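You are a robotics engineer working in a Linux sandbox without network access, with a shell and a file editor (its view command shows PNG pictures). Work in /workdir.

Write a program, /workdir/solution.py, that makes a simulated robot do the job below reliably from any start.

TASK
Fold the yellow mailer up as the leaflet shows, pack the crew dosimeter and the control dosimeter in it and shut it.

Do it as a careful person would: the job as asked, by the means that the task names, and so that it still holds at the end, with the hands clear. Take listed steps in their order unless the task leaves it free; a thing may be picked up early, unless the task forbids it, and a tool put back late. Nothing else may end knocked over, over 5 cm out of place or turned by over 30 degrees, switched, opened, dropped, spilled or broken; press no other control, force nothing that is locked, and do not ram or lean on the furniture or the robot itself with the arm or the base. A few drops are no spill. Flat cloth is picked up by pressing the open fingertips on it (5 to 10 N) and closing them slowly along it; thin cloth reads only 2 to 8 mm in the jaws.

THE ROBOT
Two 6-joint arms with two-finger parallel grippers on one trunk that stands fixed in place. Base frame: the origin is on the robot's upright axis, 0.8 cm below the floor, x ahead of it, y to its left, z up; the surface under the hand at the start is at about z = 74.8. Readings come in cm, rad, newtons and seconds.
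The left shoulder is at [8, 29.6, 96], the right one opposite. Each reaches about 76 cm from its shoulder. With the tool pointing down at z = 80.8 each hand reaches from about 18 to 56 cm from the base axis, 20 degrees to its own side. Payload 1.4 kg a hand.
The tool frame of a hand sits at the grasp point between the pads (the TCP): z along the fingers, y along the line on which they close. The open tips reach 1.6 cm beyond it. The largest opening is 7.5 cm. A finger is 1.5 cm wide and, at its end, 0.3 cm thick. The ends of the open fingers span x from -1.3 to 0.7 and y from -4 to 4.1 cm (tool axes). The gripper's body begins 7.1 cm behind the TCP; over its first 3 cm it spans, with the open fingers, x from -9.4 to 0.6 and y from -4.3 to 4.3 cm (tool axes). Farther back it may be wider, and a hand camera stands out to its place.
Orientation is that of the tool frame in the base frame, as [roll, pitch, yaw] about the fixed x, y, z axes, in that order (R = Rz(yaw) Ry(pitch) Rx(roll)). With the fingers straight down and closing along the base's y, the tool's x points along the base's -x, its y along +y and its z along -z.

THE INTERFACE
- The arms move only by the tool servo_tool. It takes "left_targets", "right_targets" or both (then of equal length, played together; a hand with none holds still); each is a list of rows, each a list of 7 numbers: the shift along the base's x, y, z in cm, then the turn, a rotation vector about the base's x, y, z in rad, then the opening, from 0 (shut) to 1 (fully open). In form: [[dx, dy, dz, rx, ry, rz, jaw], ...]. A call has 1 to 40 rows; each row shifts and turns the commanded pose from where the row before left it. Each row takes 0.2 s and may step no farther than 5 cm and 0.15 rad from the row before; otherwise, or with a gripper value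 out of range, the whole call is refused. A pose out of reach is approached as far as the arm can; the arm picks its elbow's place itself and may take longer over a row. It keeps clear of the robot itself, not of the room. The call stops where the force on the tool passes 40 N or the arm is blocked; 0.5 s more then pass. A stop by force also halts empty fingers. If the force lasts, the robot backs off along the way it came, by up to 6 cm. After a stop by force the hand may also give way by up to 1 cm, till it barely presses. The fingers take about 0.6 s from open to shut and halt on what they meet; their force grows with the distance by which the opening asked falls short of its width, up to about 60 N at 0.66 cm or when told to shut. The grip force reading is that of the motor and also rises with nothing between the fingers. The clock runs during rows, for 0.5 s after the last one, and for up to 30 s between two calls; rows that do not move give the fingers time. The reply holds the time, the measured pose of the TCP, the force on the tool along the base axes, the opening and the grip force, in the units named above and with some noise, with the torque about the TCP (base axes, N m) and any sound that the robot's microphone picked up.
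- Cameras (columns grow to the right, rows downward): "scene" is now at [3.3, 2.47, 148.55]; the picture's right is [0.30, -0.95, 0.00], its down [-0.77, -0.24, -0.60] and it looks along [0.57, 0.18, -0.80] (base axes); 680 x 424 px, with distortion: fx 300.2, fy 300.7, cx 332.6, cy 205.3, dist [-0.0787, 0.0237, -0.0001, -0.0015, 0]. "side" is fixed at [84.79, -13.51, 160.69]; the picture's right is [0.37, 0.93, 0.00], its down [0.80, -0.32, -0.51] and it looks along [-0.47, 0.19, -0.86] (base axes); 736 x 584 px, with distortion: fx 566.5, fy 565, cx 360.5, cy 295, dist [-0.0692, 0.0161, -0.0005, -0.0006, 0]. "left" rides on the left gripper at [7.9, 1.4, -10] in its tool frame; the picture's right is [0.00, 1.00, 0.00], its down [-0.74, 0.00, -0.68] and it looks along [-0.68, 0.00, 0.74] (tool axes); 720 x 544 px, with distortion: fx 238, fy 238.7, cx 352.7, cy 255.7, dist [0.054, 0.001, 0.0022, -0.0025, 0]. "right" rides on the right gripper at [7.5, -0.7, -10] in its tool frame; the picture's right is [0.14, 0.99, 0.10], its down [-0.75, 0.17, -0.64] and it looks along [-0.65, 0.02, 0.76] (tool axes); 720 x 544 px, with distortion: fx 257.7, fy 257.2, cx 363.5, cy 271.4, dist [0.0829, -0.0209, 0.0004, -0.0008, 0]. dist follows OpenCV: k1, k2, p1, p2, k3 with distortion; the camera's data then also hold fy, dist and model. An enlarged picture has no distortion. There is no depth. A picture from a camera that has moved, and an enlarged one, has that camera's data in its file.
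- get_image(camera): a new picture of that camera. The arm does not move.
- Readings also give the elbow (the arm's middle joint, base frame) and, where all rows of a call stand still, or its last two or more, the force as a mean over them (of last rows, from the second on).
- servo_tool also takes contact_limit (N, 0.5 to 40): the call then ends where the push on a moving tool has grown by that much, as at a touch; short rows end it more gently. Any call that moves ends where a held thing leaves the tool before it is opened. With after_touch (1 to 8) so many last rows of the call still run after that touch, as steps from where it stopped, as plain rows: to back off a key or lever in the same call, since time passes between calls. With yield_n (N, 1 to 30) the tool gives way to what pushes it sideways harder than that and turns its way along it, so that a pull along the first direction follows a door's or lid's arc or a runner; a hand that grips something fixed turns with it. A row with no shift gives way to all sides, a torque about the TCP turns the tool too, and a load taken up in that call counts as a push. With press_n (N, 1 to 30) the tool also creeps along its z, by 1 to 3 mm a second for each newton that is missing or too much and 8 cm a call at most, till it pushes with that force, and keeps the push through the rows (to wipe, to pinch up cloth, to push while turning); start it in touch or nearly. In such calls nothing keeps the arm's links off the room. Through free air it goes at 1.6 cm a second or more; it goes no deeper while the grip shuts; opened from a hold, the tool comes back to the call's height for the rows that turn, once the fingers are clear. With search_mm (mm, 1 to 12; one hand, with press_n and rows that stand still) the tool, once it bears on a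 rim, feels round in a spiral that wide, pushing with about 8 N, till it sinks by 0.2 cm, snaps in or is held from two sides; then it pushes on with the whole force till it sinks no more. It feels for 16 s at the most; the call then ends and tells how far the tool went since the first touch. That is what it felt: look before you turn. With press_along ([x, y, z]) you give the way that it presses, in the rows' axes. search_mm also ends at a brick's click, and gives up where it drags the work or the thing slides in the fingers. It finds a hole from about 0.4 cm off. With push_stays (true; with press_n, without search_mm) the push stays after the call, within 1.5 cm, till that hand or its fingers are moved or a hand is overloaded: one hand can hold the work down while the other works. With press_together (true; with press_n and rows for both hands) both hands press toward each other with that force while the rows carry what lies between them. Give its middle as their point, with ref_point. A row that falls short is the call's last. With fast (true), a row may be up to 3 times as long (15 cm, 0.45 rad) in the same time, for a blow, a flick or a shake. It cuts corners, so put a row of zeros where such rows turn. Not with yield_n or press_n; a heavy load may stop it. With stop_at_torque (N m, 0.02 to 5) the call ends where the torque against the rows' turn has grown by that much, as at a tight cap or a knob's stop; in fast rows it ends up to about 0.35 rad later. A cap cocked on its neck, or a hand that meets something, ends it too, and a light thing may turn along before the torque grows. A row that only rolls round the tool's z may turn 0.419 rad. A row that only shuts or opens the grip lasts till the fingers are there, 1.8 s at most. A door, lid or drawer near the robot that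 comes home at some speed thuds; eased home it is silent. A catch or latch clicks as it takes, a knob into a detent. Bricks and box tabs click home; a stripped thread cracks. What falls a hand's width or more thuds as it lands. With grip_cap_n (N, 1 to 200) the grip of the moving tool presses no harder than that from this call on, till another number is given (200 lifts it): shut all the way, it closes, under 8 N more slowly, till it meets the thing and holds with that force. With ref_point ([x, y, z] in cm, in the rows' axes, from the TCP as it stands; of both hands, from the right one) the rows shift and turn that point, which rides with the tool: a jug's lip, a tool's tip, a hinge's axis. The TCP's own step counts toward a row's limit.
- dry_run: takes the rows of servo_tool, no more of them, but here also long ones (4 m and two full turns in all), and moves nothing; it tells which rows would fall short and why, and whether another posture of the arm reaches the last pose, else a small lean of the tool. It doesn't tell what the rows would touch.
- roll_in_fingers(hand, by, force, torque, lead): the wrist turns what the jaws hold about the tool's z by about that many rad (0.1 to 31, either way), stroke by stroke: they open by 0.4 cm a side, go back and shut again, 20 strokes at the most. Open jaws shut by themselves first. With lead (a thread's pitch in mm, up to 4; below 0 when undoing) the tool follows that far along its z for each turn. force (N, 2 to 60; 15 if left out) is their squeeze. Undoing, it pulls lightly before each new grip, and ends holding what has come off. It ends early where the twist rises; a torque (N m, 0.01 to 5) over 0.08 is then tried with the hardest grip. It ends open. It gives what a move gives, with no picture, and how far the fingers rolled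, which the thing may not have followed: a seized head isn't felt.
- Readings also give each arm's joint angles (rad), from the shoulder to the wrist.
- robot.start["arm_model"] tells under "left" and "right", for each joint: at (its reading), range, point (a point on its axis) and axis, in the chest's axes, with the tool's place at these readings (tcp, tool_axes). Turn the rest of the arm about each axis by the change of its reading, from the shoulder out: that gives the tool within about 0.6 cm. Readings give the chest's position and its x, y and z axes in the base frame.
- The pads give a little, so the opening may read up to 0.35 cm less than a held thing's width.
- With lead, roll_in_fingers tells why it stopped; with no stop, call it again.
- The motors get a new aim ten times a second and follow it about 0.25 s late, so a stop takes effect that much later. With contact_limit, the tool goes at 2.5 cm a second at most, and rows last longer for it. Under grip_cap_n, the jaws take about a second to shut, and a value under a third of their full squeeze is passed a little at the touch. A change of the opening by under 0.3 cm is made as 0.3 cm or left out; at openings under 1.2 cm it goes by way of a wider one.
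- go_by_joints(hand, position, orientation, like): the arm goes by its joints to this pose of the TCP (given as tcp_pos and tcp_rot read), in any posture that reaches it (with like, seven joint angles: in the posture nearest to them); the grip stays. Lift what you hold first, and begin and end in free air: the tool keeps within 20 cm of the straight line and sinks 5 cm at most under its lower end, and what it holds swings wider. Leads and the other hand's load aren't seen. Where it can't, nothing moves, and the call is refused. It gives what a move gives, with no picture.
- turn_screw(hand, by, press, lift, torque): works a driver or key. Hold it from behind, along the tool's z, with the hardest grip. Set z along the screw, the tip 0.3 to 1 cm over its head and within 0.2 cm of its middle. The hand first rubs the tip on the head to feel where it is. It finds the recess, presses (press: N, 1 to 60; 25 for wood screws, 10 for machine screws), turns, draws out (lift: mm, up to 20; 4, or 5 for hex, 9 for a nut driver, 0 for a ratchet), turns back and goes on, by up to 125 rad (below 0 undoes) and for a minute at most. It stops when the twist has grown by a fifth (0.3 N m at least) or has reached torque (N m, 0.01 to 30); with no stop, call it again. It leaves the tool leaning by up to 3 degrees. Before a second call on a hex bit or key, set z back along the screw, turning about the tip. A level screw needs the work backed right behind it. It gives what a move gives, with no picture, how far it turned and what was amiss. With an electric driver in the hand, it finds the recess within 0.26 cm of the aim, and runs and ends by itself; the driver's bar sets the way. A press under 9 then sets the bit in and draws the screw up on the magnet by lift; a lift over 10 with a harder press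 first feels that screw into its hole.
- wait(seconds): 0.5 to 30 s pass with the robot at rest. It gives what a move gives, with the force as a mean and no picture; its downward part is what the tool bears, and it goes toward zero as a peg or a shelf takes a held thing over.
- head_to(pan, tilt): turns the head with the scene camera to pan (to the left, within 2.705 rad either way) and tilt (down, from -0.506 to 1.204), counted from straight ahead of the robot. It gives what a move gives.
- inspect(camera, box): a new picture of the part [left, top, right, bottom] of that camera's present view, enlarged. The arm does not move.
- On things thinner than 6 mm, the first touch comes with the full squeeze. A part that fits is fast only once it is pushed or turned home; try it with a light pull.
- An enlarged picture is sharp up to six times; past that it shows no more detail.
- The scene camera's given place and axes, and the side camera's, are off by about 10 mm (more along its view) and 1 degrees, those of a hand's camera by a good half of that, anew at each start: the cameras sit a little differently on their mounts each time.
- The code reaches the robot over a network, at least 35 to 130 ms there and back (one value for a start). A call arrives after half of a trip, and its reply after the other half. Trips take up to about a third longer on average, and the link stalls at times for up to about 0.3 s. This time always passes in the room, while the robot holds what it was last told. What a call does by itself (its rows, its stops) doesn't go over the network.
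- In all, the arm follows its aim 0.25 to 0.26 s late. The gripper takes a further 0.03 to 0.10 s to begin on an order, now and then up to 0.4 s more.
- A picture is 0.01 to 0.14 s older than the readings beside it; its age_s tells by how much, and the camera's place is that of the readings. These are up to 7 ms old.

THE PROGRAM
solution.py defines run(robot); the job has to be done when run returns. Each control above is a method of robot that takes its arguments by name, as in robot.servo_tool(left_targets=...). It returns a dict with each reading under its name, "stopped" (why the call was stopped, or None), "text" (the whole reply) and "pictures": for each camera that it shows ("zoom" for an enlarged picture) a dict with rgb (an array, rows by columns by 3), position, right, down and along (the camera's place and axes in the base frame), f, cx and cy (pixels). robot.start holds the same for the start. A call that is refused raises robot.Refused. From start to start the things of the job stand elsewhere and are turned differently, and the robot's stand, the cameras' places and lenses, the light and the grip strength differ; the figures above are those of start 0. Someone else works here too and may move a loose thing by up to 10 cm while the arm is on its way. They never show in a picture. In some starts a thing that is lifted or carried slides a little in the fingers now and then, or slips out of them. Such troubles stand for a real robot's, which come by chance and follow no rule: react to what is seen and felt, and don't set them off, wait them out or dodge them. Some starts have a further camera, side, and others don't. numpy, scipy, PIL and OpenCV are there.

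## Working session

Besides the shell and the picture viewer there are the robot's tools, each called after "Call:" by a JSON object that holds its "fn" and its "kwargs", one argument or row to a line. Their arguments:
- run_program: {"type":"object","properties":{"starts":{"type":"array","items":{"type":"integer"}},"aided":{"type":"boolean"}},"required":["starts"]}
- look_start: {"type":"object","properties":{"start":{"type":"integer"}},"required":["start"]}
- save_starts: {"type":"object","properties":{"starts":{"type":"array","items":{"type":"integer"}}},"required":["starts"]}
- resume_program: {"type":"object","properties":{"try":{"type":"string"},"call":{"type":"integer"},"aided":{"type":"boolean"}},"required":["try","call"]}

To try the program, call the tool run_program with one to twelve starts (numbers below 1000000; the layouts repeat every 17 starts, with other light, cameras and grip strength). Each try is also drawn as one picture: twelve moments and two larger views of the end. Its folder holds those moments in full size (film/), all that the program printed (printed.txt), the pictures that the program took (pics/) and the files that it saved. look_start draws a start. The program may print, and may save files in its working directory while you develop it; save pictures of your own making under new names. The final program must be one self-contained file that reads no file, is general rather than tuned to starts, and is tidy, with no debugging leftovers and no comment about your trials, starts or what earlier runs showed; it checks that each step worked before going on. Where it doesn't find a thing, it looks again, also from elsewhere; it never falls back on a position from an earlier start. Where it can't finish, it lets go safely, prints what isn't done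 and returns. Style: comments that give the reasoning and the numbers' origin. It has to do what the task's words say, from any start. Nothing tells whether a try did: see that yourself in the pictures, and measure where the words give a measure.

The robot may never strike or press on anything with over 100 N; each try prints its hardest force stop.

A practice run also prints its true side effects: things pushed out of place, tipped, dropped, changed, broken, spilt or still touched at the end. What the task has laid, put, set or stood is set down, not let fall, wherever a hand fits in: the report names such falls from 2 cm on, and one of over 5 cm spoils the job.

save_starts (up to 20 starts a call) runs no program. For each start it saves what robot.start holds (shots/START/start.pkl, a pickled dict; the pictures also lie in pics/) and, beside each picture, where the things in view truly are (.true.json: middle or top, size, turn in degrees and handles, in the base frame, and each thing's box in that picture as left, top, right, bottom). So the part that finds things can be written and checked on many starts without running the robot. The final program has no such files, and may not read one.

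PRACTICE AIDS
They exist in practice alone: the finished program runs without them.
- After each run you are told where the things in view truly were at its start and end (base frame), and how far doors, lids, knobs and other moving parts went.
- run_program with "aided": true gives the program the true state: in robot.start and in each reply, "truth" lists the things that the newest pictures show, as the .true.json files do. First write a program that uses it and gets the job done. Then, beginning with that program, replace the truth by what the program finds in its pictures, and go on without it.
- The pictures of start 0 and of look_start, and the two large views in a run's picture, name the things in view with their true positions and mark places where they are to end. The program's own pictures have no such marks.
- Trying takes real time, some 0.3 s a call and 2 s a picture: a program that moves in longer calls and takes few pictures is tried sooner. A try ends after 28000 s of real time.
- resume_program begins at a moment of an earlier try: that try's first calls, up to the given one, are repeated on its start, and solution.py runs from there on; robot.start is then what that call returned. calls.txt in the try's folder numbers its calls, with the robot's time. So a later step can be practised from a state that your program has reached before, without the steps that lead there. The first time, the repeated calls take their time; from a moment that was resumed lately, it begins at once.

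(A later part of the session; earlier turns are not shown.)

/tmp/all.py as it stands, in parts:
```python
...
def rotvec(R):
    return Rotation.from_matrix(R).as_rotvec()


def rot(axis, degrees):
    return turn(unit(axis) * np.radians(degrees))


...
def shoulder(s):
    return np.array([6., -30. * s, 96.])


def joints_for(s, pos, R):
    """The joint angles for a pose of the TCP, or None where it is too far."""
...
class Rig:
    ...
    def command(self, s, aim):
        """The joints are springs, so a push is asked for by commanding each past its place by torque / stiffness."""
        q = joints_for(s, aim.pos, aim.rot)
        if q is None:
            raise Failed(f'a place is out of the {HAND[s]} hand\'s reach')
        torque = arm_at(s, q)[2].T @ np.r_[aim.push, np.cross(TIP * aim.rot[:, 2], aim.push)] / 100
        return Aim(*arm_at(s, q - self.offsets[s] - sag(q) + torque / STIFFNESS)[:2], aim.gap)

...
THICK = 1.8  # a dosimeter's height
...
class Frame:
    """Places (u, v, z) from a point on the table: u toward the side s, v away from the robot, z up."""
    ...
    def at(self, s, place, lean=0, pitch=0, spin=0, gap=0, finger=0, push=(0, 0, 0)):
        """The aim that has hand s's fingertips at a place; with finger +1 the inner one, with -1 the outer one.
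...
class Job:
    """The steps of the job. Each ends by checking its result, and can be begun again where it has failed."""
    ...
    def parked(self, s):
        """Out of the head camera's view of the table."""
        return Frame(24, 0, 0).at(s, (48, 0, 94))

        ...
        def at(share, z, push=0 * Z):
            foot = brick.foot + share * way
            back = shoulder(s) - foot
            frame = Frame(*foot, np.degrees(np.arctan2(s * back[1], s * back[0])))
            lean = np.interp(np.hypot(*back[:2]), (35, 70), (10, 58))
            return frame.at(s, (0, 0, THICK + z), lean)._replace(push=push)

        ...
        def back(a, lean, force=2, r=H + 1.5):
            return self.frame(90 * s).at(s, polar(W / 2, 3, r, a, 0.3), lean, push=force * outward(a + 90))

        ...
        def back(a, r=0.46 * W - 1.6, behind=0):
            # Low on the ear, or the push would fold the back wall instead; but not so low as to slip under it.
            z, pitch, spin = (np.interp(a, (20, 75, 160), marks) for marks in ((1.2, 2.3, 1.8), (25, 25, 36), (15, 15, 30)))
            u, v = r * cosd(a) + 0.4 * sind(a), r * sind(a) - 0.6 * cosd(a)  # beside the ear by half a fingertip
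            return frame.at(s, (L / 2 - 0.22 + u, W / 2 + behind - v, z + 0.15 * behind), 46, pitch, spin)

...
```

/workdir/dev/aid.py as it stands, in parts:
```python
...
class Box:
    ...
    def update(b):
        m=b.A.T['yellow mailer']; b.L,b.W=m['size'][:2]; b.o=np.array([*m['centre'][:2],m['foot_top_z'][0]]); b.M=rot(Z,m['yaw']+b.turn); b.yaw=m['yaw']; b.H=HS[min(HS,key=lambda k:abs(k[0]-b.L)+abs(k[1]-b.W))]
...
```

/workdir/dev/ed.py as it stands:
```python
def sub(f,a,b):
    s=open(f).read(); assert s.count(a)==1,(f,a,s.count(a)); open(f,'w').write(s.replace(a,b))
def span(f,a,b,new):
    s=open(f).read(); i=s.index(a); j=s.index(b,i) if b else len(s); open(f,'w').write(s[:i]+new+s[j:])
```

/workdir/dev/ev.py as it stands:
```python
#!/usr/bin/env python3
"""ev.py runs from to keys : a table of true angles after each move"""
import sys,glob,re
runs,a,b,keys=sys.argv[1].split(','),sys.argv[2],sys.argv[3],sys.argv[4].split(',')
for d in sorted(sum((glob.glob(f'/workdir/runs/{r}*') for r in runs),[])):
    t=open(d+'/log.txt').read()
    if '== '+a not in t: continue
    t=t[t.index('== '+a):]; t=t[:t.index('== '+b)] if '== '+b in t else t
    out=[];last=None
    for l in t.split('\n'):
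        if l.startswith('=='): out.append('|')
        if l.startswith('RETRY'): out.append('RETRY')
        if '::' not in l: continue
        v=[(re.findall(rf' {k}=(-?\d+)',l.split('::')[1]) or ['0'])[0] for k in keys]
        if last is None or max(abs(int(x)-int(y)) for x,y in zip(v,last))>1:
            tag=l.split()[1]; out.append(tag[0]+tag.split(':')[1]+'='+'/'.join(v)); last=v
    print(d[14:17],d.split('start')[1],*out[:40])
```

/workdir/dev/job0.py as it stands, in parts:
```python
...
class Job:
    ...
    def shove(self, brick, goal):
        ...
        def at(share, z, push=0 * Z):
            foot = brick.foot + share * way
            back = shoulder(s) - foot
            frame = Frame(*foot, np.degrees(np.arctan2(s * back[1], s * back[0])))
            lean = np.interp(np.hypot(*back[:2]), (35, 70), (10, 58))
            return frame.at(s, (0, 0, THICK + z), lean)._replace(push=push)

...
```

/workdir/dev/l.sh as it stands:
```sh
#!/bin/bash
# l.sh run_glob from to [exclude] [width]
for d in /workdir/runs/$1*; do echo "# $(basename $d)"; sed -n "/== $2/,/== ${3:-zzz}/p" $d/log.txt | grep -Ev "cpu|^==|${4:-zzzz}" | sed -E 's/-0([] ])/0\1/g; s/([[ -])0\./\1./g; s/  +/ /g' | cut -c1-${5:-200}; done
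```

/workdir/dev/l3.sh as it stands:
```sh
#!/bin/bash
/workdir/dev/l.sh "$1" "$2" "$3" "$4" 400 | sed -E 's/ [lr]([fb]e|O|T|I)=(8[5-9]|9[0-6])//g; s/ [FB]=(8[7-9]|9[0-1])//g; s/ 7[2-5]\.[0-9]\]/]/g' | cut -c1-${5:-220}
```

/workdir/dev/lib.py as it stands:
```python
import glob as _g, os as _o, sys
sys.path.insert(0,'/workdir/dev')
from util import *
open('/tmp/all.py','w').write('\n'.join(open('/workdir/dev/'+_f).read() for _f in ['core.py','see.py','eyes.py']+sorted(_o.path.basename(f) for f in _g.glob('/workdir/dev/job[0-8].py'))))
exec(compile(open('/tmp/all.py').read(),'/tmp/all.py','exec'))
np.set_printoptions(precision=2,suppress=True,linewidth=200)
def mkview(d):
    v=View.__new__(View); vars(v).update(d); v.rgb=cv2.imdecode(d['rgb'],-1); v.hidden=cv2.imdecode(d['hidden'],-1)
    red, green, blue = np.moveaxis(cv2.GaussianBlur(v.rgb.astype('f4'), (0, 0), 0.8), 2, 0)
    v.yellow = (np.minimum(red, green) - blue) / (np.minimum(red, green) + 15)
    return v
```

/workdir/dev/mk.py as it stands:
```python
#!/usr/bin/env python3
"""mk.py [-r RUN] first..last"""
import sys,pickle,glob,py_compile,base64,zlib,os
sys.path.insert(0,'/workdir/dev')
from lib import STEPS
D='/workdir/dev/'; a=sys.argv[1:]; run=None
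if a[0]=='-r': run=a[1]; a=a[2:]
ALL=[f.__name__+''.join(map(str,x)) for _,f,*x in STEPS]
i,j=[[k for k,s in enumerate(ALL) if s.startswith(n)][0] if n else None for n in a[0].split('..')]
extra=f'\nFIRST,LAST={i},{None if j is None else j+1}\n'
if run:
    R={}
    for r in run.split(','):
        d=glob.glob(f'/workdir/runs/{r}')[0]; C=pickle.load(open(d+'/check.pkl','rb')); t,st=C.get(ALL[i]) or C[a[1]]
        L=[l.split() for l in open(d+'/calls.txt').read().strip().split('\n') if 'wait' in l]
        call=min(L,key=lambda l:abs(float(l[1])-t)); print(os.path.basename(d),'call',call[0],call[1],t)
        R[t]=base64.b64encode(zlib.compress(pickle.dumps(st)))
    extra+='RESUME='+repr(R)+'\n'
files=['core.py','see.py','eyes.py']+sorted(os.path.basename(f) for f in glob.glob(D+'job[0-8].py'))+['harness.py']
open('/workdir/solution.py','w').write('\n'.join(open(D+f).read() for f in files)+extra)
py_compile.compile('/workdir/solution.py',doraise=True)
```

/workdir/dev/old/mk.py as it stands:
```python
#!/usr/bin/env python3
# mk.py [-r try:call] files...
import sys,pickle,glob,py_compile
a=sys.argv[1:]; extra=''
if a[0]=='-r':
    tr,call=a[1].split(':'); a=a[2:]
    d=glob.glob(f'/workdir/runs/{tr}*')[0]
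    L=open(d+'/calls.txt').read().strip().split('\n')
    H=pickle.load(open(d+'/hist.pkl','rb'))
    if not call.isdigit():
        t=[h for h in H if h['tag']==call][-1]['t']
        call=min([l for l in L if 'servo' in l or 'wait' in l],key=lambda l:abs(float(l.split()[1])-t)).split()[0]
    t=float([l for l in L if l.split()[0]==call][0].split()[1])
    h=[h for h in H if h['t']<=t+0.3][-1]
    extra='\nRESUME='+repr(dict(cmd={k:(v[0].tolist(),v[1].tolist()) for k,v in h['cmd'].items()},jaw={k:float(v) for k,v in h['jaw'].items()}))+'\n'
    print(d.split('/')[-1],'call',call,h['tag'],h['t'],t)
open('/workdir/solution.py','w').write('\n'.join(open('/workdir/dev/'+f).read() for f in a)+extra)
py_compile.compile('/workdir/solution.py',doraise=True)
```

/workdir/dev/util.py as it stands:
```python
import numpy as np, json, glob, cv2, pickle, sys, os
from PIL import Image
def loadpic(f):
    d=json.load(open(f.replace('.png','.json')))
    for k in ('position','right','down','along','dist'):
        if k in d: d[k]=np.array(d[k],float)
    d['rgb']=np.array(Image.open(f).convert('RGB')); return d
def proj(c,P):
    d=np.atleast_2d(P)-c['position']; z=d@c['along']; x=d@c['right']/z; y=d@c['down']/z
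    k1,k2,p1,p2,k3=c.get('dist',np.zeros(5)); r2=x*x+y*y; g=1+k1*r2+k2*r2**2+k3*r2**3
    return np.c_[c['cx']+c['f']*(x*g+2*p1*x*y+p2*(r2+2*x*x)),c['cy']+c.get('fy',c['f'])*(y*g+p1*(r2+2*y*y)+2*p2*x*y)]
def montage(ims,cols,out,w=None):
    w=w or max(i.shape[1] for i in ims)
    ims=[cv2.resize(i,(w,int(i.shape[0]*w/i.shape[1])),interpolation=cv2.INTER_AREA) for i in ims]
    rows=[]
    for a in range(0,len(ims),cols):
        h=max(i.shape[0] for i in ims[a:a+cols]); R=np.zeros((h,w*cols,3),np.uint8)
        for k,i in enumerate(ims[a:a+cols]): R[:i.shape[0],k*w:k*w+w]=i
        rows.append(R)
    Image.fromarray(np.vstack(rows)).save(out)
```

Call:
{"fn": "resume_program", "kwargs": {
  "try": "068_start55",
  "call": 113,
  "aided": true
}}

```text
start 55: the program ran to its end; ended at 497 s after 137 calls; force stops 0; side effects: none; picture: runs/072_start55/film.png
truly, at the start (base frame, cm): yellow mailer middle [34.5, 8.2, 73.1], turned 167.0 degrees; crew dosimeter middle [39.2, 33.5, 74.0], turned 178.0 degrees; yellow mailer inside top [34.4, 7.7, 73.2], turned 167.0 degrees; control dosimeter middle [24.7, -35.6, 74.0], turned 143.0 degrees; yellow mailer lid middle [30.3, -9.6, 73.1], turned to 0.0 degrees (shut 90.0, open 0.0); yellow mailer left lid wing middle [39.1, -12.0, 73.1], turned to 0.0 degrees (shut 90.0, open 0.0); yellow mailer tuck flap middle [28.3, -18.1, 73.1], turned to -0.0 degrees (shut 90.0, open 0.0); yellow mailer back wall middle [32.4, -0.8, 73.1], turned to -0.0 degrees (shut 90.0, open 0.0); yellow mailer right lid wing middle [21.3, -7.8, 73.1], turned to 0.0 degrees (shut 90.0, open 0.0); yellow mailer left back ear middle [42.5, -3.0, 73.1], turned to 0.0 degrees (shut 90.0, open 0.0); yellow mailer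 right front ear middle [26.5, 19.3, 73.1], turned to -0.0 degrees (shut 90.0, open 0.0); yellow mailer front wall middle [36.6, 17.1, 73.1], turned to 0.0 degrees (shut 90.0, open 0.0); yellow mailer right outer wall middle [24.1, 10.6, 73.1], turned to -0.0 degrees (shut 90.0, open 0.0); yellow mailer right wall top middle [21.1, 11.3, 73.1], turned to -0.0 degrees (shut 90.0, open 0.0); yellow mailer right back ear middle [22.3, 1.8, 73.1], turned to 0.0 degrees (shut 90.0, open 0.0); yellow mailer right inner wall middle [18.2, 12.0, 73.1], turned to -0.0 degrees (shut 90.0, open 0.0)
truly, at the end (base frame, cm): yellow mailer middle [39.2, 1.1, 73.1], turned -87.0 degrees; crew dosimeter middle [39.5, 3.6, 74.2], turned -175.0 degrees; yellow mailer inside top [39.7, 1.1, 73.2], turned -87.0 degrees; control dosimeter middle [24.7, -35.6, 74.0], turned 143.0 degrees; yellow mailer left lid wing middle [45.3, 10.6, 85.3], turned to 0.6 degrees (shut 90.0, open 0.0); yellow mailer left wall top middle [38.9, 8.7, 78.8], turned to 87.3 degrees (shut 90.0, open 0.0); yellow mailer right lid wing middle [46.2, -7.7, 85.3], turned to 0.0 degrees (shut 90.0, open 0.0); yellow mailer right wall top middle [39.6, -6.5, 78.8], turned to 87.9 degrees (shut 90.0, open 0.0); yellow mailer left front ear middle [35.3, 8.5, 75.9], turned to 89.6 degrees (shut 90.0, open 0.0); yellow mailer left outer wall middle [38.9, 8.9, 76.0], turned to 89.6 degrees (shut 90.0, open 0.0); yellow mailer right front ear middle [36.0, -6.6, 75.9], turned to 89.6 degrees (shut 90.0, open 0.0); yellow mailer left inner wall middle [38.9, 8.5, 76.1], turned to 93.0 degrees (shut 90.0, open 0.0); yellow mailer right outer wall middle [39.6, -6.7, 76.0], turned to 89.6 degrees (shut 90.0, open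 0.0); yellow mailer right inner wall middle [39.6, -6.2, 76.1], turned to 92.5 degrees (shut 90.0, open 0.0); yellow mailer left back ear middle [42.5, 8.9, 75.9], turned to 89.6 degrees (shut 90.0, open 0.0); yellow mailer right back ear middle [43.2, -6.3, 75.9], turned to 89.6 degrees (shut 90.0, open 0.0)
truly, parts that move: yellow mailer lid turns from 90 (shut) to 0 (open) degrees: 0 at the start, -7.2 to 24.9 on the way, -0.3 at the end; yellow mailer left lid wing turns from 90 (shut) to 0 (open) degrees: 0 at the start, 0 to 0.7 on the way, 0.6 at the end; yellow mailer tuck flap turns from 90 (shut) to 0 (open) degrees: -0 at the start, -17.6 to 17.5 on the way, 4.9 at the end; yellow mailer back wall turns from 90 (shut) to 0 (open) degrees: -0 at the start, -0 to 145.3 on the way, 89.2 at the end; yellow mailer right lid wing turns from 90 (shut) to 0 (open) degrees: 0 at the start, 0 to 0 on the way, 0 at the end; yellow mailer left back ear turns from 90 (shut) to 0 (open) degrees: 0 at the start, -9.9 to 151.2 on the way, 89.6 at the end; yellow mailer right front ear turns from 90 (shut) to 0 (open) degrees: -0 at the start, -0 to 160.3 on the way, 89.6 at the end; yellow mailer front wall turns from 90 (shut) to 0 (open) degrees: 0 at the start, 0 to 121 on the way, 89.2 at the end
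FAILED [39.2 1.1 73.1] -87/0 lfe=90 lbe=90 lO=90 lT=87 lI=93 rfe=90 rbe=90 rO=90 rT=88 rI=92 ['packcontrol: a move fell short (out of reach)', 'packcontrol: a move fell short (out of reach)', 'packcontrol: a move fell short (out of reach)']
```

Call:
{"fn": "resume_program", "kwargs": {
  "try": "068_start35",
  "call": 128,
  "aided": true
}}

```text
start 35: the program ran to its end; ended at 702 s after 203 calls; force stops 0; side effects: none; picture: runs/073_start35/film.png
truly, at the start (base frame, cm): yellow mailer middle [34.0, 6.8, 74.6], turned 158.0 degrees; crew dosimeter middle [48.6, 28.5, 75.5], turned -20.0 degrees; yellow mailer inside top [33.8, 6.4, 74.7], turned 158.0 degrees; control dosimeter middle [38.6, -32.6, 75.5], turned -73.0 degrees; yellow mailer front wall middle [37.1, 14.8, 74.6], turned to 0.0 degrees (shut 90.0, open 0.0); yellow mailer right front ear middle [27.6, 18.5, 74.6], turned to -0.0 degrees (shut 90.0, open 0.0); yellow mailer right outer wall middle [24.0, 10.7, 74.6], turned to -0.0 degrees (shut 90.0, open 0.0); yellow mailer left front ear middle [46.6, 10.9, 74.6], turned to -0.0 degrees (shut 90.0, open 0.0); yellow mailer right wall top middle [21.3, 11.8, 74.6], turned to -0.0 degrees (shut 90.0, open 0.0); yellow mailer lid middle [27.6, -9.3, 74.6], turned to -0.0 degrees (shut 90.0, open 0.0); yellow mailer right inner wall middle [18.6, 12.9, 74.6], turned to -0.0 degrees (shut 90.0, open 0.0); yellow mailer right lid wing middle [19.0, -6.2, 74.6], turned to 0.0 degrees (shut 90.0, open 0.0); yellow mailer tuck flap middle [24.5, -17.0, 74.6], turned to -0.0 degrees (shut 90.0, open 0.0); yellow mailer left outer wall middle [43.9, 2.8, 74.6], turned to -0.0 degrees (shut 90.0, open 0.0); yellow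 mailer back wall middle [30.7, -1.3, 74.6], turned to -0.0 degrees (shut 90.0, open 0.0); yellow mailer left lid wing middle [36.0, -12.9, 74.6], turned to 0.0 degrees (shut 90.0, open 0.0)
truly, at the end (base frame, cm): yellow mailer middle [36.4, 6.0, 74.6], turned -90.0 degrees; crew dosimeter middle [35.7, 8.9, 75.7], turned -6.0 degrees; yellow mailer inside top [36.8, 6.0, 74.7], turned -90.0 degrees; control dosimeter middle [35.2, 3.1, 75.7], turned 0.0 degrees; yellow mailer left wall top middle [36.4, 13.6, 80.2], turned to 87.5 degrees (shut 90.0, open 0.0); yellow mailer left front ear middle [33.1, 13.6, 77.3], turned to 89.5 degrees (shut 90.0, open 0.0); yellow mailer left outer wall middle [36.4, 13.9, 77.4], turned to 89.5 degrees (shut 90.0, open 0.0); yellow mailer left inner wall middle [36.4, 13.4, 77.5], turned to 92.4 degrees (shut 90.0, open 0.0); yellow mailer left lid wing middle [36.3, 12.8, 77.9], turned to 95.2 degrees (shut 90.0, open 0.0); yellow mailer left back ear middle [39.7, 13.6, 77.2], turned to 89.5 degrees (shut 90.0, open 0.0)
truly, parts that move: yellow mailer front wall turns from 90 (shut) to 0 (open) degrees: 0 at the start, 0 to 121.1 on the way, 89.4 at the end; yellow mailer right front ear turns from 90 (shut) to 0 (open) degrees: -0 at the start, -0 to 164.1 on the way, 89.5 at the end; yellow mailer right outer wall turns from 90 (shut) to 0 (open) degrees: -0 at the start, -0 to 90.5 on the way, 89.5 at the end; yellow mailer left front ear turns from 90 (shut) to 0 (open) degrees: -0 at the start, -0 to 161.8 on the way, 89.5 at the end; yellow mailer right wall top turns from 90 (shut) to 0 (open) degrees: -0 at the start, -0.6 to 102.6 on the way, 87.7 at the end; yellow mailer lid turns from 90 (shut) to 0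 (open) degrees: -0 at the start, -40.4 to 91.4 on the way, 91.4 at the end; yellow mailer right inner wall turns from 90 (shut) to 0 (open) degrees: -0 at the start, -0.1 to 120.6 on the way, 91.6 at the end; yellow mailer right lid wing turns from 90 (shut) to 0 (open) degrees: 0 at the start, 0 to 156.7 on the way, 93 at the end
DONE [36.4 6.0 74.6] -90/0 lfe=90 lbe=90 lO=90 lT=88 lI=92 lW=95 []
```

```bash
cd /workdir/dev && ls ../runs | tail -2; python3 ev.py 072,073 fold_ears1 raise_side1 B,lid; for r in 072 073; do ./l3.sh $r roll_side-1 raise_side1 zzzz 150; done
```

```text
072_start55
073_start35
072 55 | t7=85/8 p1=81/8 f15=81/0 f16=79/8 f18=79/0 f21=79/8 | w6=0/0 t7=79/8 f15=78/0 f16=79/8 f18=79/0 f21=79/8 | r4=79/0 r10=79/8 | l11=0/8 p1=0/10 l13=0/-7 l14=0/0 l16=86/0 r18=0/0 r23=86/0
073 35 | t7=86/9 p1=83/9 f15=83/0 f16=78/9 f18=78/0 f21=78/9 | f15=77/0 f16=78/9 f18=78/0 f21=78/9 | r4=78/0 r8=0/9 r10=78/9 | p1=75/11 l13=86/-7 l14=89/0 l16=86/0 r18=0/0 r23=86/0 r24=88/0
# 072_start55
323 lean_lid:11 l e[-.3 -.4 .4] F[0 0 0] g5.0 :: [39.5 .2] -90/0 lid=8 tuck=5
326 pinch:1 l e[-.3 -.4 .2] F[-1 0 0] g0.1 :: [39.6 .2] -90/0 lid=10 lO=43
329 lean_lid:13 l e[.8 -.5 .5] F[0 1 1] g0.1 :: [39.6 .2] -90/0 lid=-7 lO=43
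330 lean_lid:14 l e[.3 -.4 .3] F[0 1 4] g0.1 :: [39.6 .2] -90/0 lO=43
335 lean_lid:16 l e[-.4 -.7 -.2] F[0 0 0] :: [39.6 .2] -90/0 B=86 lO=43
 LOOK lean_lid:17 [288 304] [39.2 -.8] -91/0 B=85 tuck=4 lO=42 lT=5 TRUE [39.6 .2] -90/0 B=86 lO=43
338 roll_side:17 l e[-.3 -.5 -.1] F[0 0 1] :: [39.6 .2] -90/0 B=86 lO=43
341 roll_side:18 l e[-.6 -.2 -.5] F[0 0 -1] :: [39.6 .2] -90/0 lT=4 lI=3
343 roll_side:23 l e[-.5 -.6 -.1] F[0 1 1] g5.53 :: [39.6 .2] -90/0 B=86 lT=75 lI=13
345 roll_side:24 l e[-.3 -.3 .1] F[-1 1 2] g3.08 :: [39.6 .2] -90/0 lT=103 lI=38
346 roll_side:30 l e[-.3 -.1 -.2] F[-1 1 0] g2.31 :: [39.6 .2] -90/0 lT=103 lI=56
349 roll_side:31 l e[-.0 -.2 .4] F[1 5 4] g0.91 :: [39.7 .1] -91/0 lT=72 lI=108
350 roll_side:34 l e[-.1 -.3 .3] F[-1 2 5] g0.7 :: [39.7 .1] -91/0 lT=69 lI=112
352 roll_side:34 l e[-.0 -.2 .3] F[1 1 3] g0.59 :: [39.8 .1] -91/0 lT=68 lI=112
353 roll_side:37 l e[-.1 -.2 .2] F[0 4 7] g0.73 :: [39.8 .1] -91/0 lT=75 lI=106
354 roll_side:37 l e[-.2 -.1 .1] F[-1 6 8] g1.08 heard: click, click :: [39.8 .1] -91/0
356 roll_side:40 l e[-.1 -.3 .1] F[0 1 7] g0.73 :: [39.8 .1] -91/0
360 roll_side:42 l e[-.6 -.4 -.1] F[0 0 0] :: [39.7 .2] -90/0
 LOOK roll_side:43 [305 320] [39.2 -.7] -91/0 F=86 B=86 tuck=4 TRUE [39.7 .2] -90/0
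# 073_start35
355 lean_lid:11 l e[.2 -.1 -.2] F[2 1 -1] g5.0 :: [37.4 5.2] -92/1 B=78 lid=9 lO=45
357 pinch:1 l e[.0 -.1 -.2] F[0 0 -1] g0.11 :: [37.4 5.2] -92/1 B=75 lid=11 lO=45
361 lean_lid:13 l e[1.0 .0 .1] F[0 0 0] g0.11 :: [37.3 5.3] -92/1 B=86 lid=-7 lO=45
362 lean_lid:14 l e[.5 .0 -.1] F[1 1 0] g0.11 :: [37.3 5.3] -91/1 lO=45
368 lean_lid:16 l e[.2 -.3 -.1] F[0 0 0] :: [37.3 5.3] -91/1 B=86 lO=45
 LOOK lean_lid:17 [260 284] [37.3 5.7] -91/0 B=86 tuck=4 lO=44 lT=6 TRUE [37.3 5.3] -91/1 B=86 lO=45
370 roll_side:17 l e[.3 -.1 .3] F[0 0 0] :: [37.3 5.3] -91/1 B=86 lO=45
373 roll_side:18 l e[.2 -.1 -.1] F[-1 2 1] :: [37.3 5.3] -91/1 lT=3 lI=3
375 roll_side:23 l e[-.1 -.3 .1] F[-1 0 1] g5.51 :: [37.3 5.3] -91/1 B=86 lT=74 lI=13
377 roll_side:24 l e[.2 -.4 .4] F[-1 1 3] g3.25 :: [37.3 5.3] -91/1 lT=101 lI=37
378 roll_side:30 l e[.2 -.2 .1] F[-1 0 0] g2.32 :: [37.3 5.3] -92/1 lT=104 lI=53
381 roll_side:31 l e[.4 -.1 .6] F[-1 2 6] g0.85 :: [37.4 5.2] -92/0 lT=72 lI=109
382 roll_side:34 l e[.4 -.3 .5] F[-1 2 5] g0.65 :: [37.4 5.2] -92/0 lT=64 lI=116
383 roll_side:34 l e[.4 -.2 .5] F[-1 0 4] g0.59 :: [37.4 5.2] -92/0 lT=62 lI=118
385 roll_side:37 l e[.3 -.3 .5] F[-1 0 10] g0.72 :: [37.4 5.2] -92/0 lT=69 lI=111
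387 roll_side:37 l e[.3 -.2 .4] F[-1 5 9] g0.98 :: [37.4 5.2] -92/0 lT=80 lI=100
388 roll_side:37 l e[.3 -.2 .4] F[-2 4 10] g1.23 heard: click, click :: [37.4 5.2] -92/0
389 roll_side:40 l e[.3 -.3 .2] F[0 1 8] g0.7 :: [37.4 5.2] -92/0
394 roll_side:42 l e[.2 -.2 .1] F[-1 0 0] :: [37.3 5.3] -92/0
 LOOK roll_side:43 [267 290] [37.4 5.6] -91/0 F=86 tuck=4 TRUE [37.3 5.3] -92/0
```

```bash
cd /workdir/dev && ./l3.sh 072 packcontrol zzz zzzz 200 | head -9; grep -h -m2 "out of reach" ../runs/072*/*.txt | cut -c1-330; python3 - <<'E'
from lib import *
H=pickle.load(open(glob.glob('/workdir/runs/072*')[0]+'/hist.pkl','rb'))
for h in H:
    if h['tag'].startswith(('shove','bear')): print(h['tag'],h['pose'][1][1],joints_for(1,*h['pose'][1][1:3]))
E
```

```text
# 072_start55
 LOOK packed:2 [412 424] [38.6 .1] -88/0 F=86 lid=2 tuck=3 TRUE [39.2 1.1] -87/0 tuck=5
461 shove:12 r e[-.1 .5 3.0] F[0 0 0] right hand out of reach, approached as far as the arm can: row 17 (row 17: the arm would m :: [39.2 1.1] -87/0 tuck=5
RETRY a move fell short (out of reach)
465 withdraw:6 l e[-.6 -.3 -.1] F[2 1 0] g0.42 :: [39.2 1.1] -87/0
470 withdraw:6 r e[-.1 -.2 -.0] F[0 0 0] :: [39.2 1.1] -87/0
 LOOK packed:2 [414 424] [38.6 .1] -88/0 F=86 lid=2 tuck=3 TRUE [39.2 1.1] -87/0
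475 shove:12 r e[-.1 -.3 2.4] F[0 1 0] right hand out of reach, approached as far as the arm can: row 17 (row 17: the arm would m :: [39.2 1.1] -87/0
RETRY a move fell short (out of reach)
461 shove:12 r e[-0.1 0.5 3.0] F[-0 -0 0] right hand out of reach, approached as far as the arm can: row 17 (row 17: the arm would m :: [39.2 1.1 73.1] -87/0 F=89 B=89 tuck=5 lfe=90 rfe=90 rbe=90 rO=90 rT=88 rI=92
RETRY a move fell short (out of reach)
FAILED [39.2 1.1 73.1] -87/0 lfe=90 lbe=90 lO=90 lT=87 lI=93 rfe=90 rbe=90 rO=90 rT=88 rI=92 ['packcontrol: a move fell short (out of reach)', 'packcontrol: a move fell short (out of reach)', 'packcontrol: a move fell short (out of reach)']
shove:12 [ 22.86 -36.14  80.55] [-0.64 -0.23  2.81  0.38  1.52  1.3 ]
shove:12 [ 22.87 -36.92  80.04] [-0.66 -0.17  2.8   0.35  1.53  1.29]
shove:12 [ 23.   -36.71  79.69] [-0.65 -0.16  2.8   0.33  1.53  1.29]
```

```bash
cd /workdir && python3 - <<'E'
import json,glob,numpy as np
P={}
for f in glob.glob('shots/*/pics/*.true.json'):
    d=json.load(open(f)); d=d if isinstance(d,list) else next(v for v in d.values() if isinstance(v,list))
    for t in d:
        if 'dosimeter' in t['name']: P[int(f.split('/')[1]),t['name'][:3]]=t['centre'][:2]
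L=sorted((np.hypot(p[0]-6,abs(p[1])-30),k,p) for k,p in P.items())
print(len(L),sorted({k[0] for k in P}))
print([(round(r),k[0],round(p[0]),round(p[1])) for r,k,p in L[:16]]); print([(round(r),k[0],round(p[0]),round(p[1])) for r,k,p in L[-8:]])
E
cd dev; python3 -c "import lib" && cat /tmp/all.py > ../solution.py && cat >> ../solution.py <<'E'

def run(robot):
    job=Job(robot); rig=job.rig; seen=set(); s=1
    for spin in (0,-60):
     for lean in (10,0,-12,-24):
      out=[]
      for y in (-12,-22,-30,-38,-46):
        res=None
        for x in range(18,34,2):
            foot=np.array([x,y,73.]); back=shoulder(s)-foot
            fr=Frame(*foot,np.degrees(np.arctan2(s*back[1],s*back[0])))
            try: p=[rig.sent[s],job.parked(s)]+[rig.command(s,fr.at(s,(0,0,THICK+z),lean,0,spin)) for z in (7,0)]
            except Failed: continue
            t=robot.dry_run(right_targets=np.array([[*(b.pos-a.pos),*rotvec(b.rot@a.rot.T),0] for a,b in zip(p,p[1:])]).tolist())['text']
            if 'fall short' not in t: res=x; break
            seen.update(re.findall(r'row \d+: ([^;]*);',t))
        out.append(res)
      print(spin,lean,':',*out)
    print(seen)
E
```

```text
34 [0, 1, 2, 3, 4, 5, 6, 7, 8, 9, 10, 11, 12, 13, 14, 15, 16]
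[(20, 4, 25, -36), (21, 7, 26, -37), (24, 0, 30, 34), (26, 10, 32, 36), (30, 2, 36, -31), (30, 13, 36, 25), (33, 14, 38, 23), (33, 1, 39, -33), (33, 15, 39, -33), (33, 0, 36, -17), (33, 4, 39, 34), (34, 10, 38, -18), (36, 5, 41, 36), (37, 5, 43, -29), (37, 11, 43, -33), (39, 12, 44, 25)]
[(49, 2, 55, 28), (54, 8, 57, 46), (54, 16, 57, 13), (55, 9, 61, -29), (56, 16, 61, -36), (60, 15, 66, 23), (62, 14, 67, -20), (67, 8, 71, -14)]
```

Call:
{"fn": "run_program", "kwargs": {
  "starts": [0],
  "aided": true
}}

```text
start 0: the program ran to its end; ended at 12 s after 121 calls; force stops 0; side effects: none; picture: runs/074_start0/film.png
truly, at the start (base frame, cm): yellow mailer middle [38.9, 10.6, 74.9], turned -24.0 degrees; crew dosimeter middle [29.8, 34.0, 75.7], turned -125.0 degrees; yellow mailer inside top [39.1, 11.0, 75.0], turned -24.0 degrees; control dosimeter middle [36.5, -17.2, 75.7], turned 42.0 degrees; yellow mailer left back ear middle [31.5, 22.9, 74.9], turned to 0.0 degrees (shut 90.0, open 0.0); yellow mailer left lid wing middle [36.2, 30.3, 74.9], turned to 0.0 degrees (shut 90.0, open 0.0); yellow mailer left outer wall middle [28.0, 15.5, 74.9], turned to -0.0 degrees (shut 90.0, open 0.0); yellow mailer front wall middle [35.5, 3.0, 74.9], turned to 0.0 degrees (shut 90.0, open 0.0); yellow mailer left wall top middle [25.5, 16.6, 74.9], turned to 0.0 degrees (shut 90.0, open 0.0); yellow mailer left inner wall middle [23.1, 17.7, 74.9], turned to 0.0 degrees (shut 90.0, open 0.0); yellow mailer left front ear middle [24.8, 7.9, 74.9], turned to -0.0 degrees (shut 90.0, open 0.0); yellow mailer back wall middle [42.3, 18.3, 74.9], turned to -0.0 degrees (shut 90.0, open 0.0); yellow mailer lid middle [45.7, 25.8, 74.9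], turned to -0.0 degrees (shut 90.0, open 0.0); yellow mailer right front ear middle [46.3, -1.7, 74.9], turned to -0.0 degrees (shut 90.0, open 0.0); yellow mailer tuck flap middle [48.9, 33.1, 74.9], turned to -0.0 degrees (shut 90.0, open 0.0); yellow mailer right back ear middle [53.0, 13.3, 74.9], turned to 0.0 degrees (shut 90.0, open 0.0)
truly, at the end (base frame, cm): yellow mailer middle [38.9, 10.6, 74.9], turned -24.0 degrees; crew dosimeter middle [29.8, 34.0, 75.7], turned -125.0 degrees; yellow mailer inside top [39.1, 11.0, 75.0], turned -24.0 degrees; control dosimeter middle [36.5, -17.2, 75.7], turned 42.0 degrees; yellow mailer left back ear middle [31.5, 22.9, 74.9], turned to 0.0 degrees (shut 90.0, open 0.0); yellow mailer left lid wing middle [36.2, 30.3, 74.9], turned to 0.0 degrees (shut 90.0, open 0.0); yellow mailer left outer wall middle [28.0, 15.5, 74.9], turned to -0.0 degrees (shut 90.0, open 0.0); yellow mailer front wall middle [35.5, 3.0, 74.9], turned to 0.0 degrees (shut 90.0, open 0.0); yellow mailer left wall top middle [25.5, 16.6, 74.9], turned to 0.0 degrees (shut 90.0, open 0.0); yellow mailer left inner wall middle [23.1, 17.7, 74.9], turned to 0.0 degrees (shut 90.0, open 0.0); yellow mailer left front ear middle [24.8, 7.9, 74.9], turned to -0.0 degrees (shut 90.0, open 0.0); yellow mailer back wall middle [42.3, 18.3, 74.9], turned to -0.0 degrees (shut 90.0, open 0.0); yellow mailer lid middle [45.7, 25.8, 74.9], turned to -0.0 degrees (shut 90.0, open 0.0); yellow mailer right front ear middle [46.3, -1.7, 74.9], turned to -0.0 degrees (shut 90.0, open 0.0); yellow mailer tuck flap middle [48.9, 33.1, 74.9], turned to -0.0 degrees (shut 90.0, open 0.0); yellow mailer right back ear middle [53.0, 13.3, 74.9], turned to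 0.0 degrees (shut 90.0, open 0.0)
truly, parts that move: yellow mailer left back ear turns from 90 (shut) to 0 (open) degrees: 0 at the start, 0 to 0 on the way, 0 at the end; yellow mailer left lid wing turns from 90 (shut) to 0 (open) degrees: 0 at the start, 0 to 0 on the way, 0 at the end; yellow mailer left outer wall turns from 90 (shut) to 0 (open) degrees: -0 at the start, -0 to -0 on the way, -0 at the end; yellow mailer front wall turns from 90 (shut) to 0 (open) degrees: 0 at the start, 0 to 0 on the way, 0 at the end; yellow mailer left wall top turns from 90 (shut) to 0 (open) degrees: 0 at the start, 0 to 0 on the way, 0 at the end; yellow mailer left inner wall turns from 90 (shut) to 0 (open) degrees: 0 at the start, 0 to 0 on the way, 0 at the end; yellow mailer left front ear turns from 90 (shut) to 0 (open) degrees: -0 at the start, -0 to -0 on the way, -0 at the end; yellow mailer back wall turns from 90 (shut) to 0 (open) degrees: -0 at the start, -0 to -0 on the way, -0 at the end
0 10 : 22 24 24 28 24
0 0 : 22 22 24 26 24
0 -12 : 20 22 22 24 20
0 -24 : 20 20 20 22 20
-60 10 : 28 28 28 26 22
-60 0 : 20 22 22 22 18
-60 -12 : 20 20 20 22 18
-60 -24 : 20 18 20 20 18
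{"the arm would meet the robot's body"}
```

```bash
cd /workdir/dev && python3 - <<'E'
from ed import *
sub('job0.py','lean = np.interp(np.hypot(*back[:2]), (35, 70), (10, 58))','lean = np.interp(np.hypot(*back[:2]), (17, 35, 70), (-24, 10, 58))  # close by, away from the robot\'s body')
E
python3 mk.py .. && cat > sm.sh <<'E'
#!/bin/bash
# sm.sh run : retries and oddities
for d in /workdir/runs/$1*; do echo "# $(basename $d)"; grep -E "RETRY|leant|thud|IK!|stops so far" $d/log.txt | cut -c1-130 | awk '!s[$2]++' | head -6; done
E
chmod +x sm.sh
```

```text
(no output)
```

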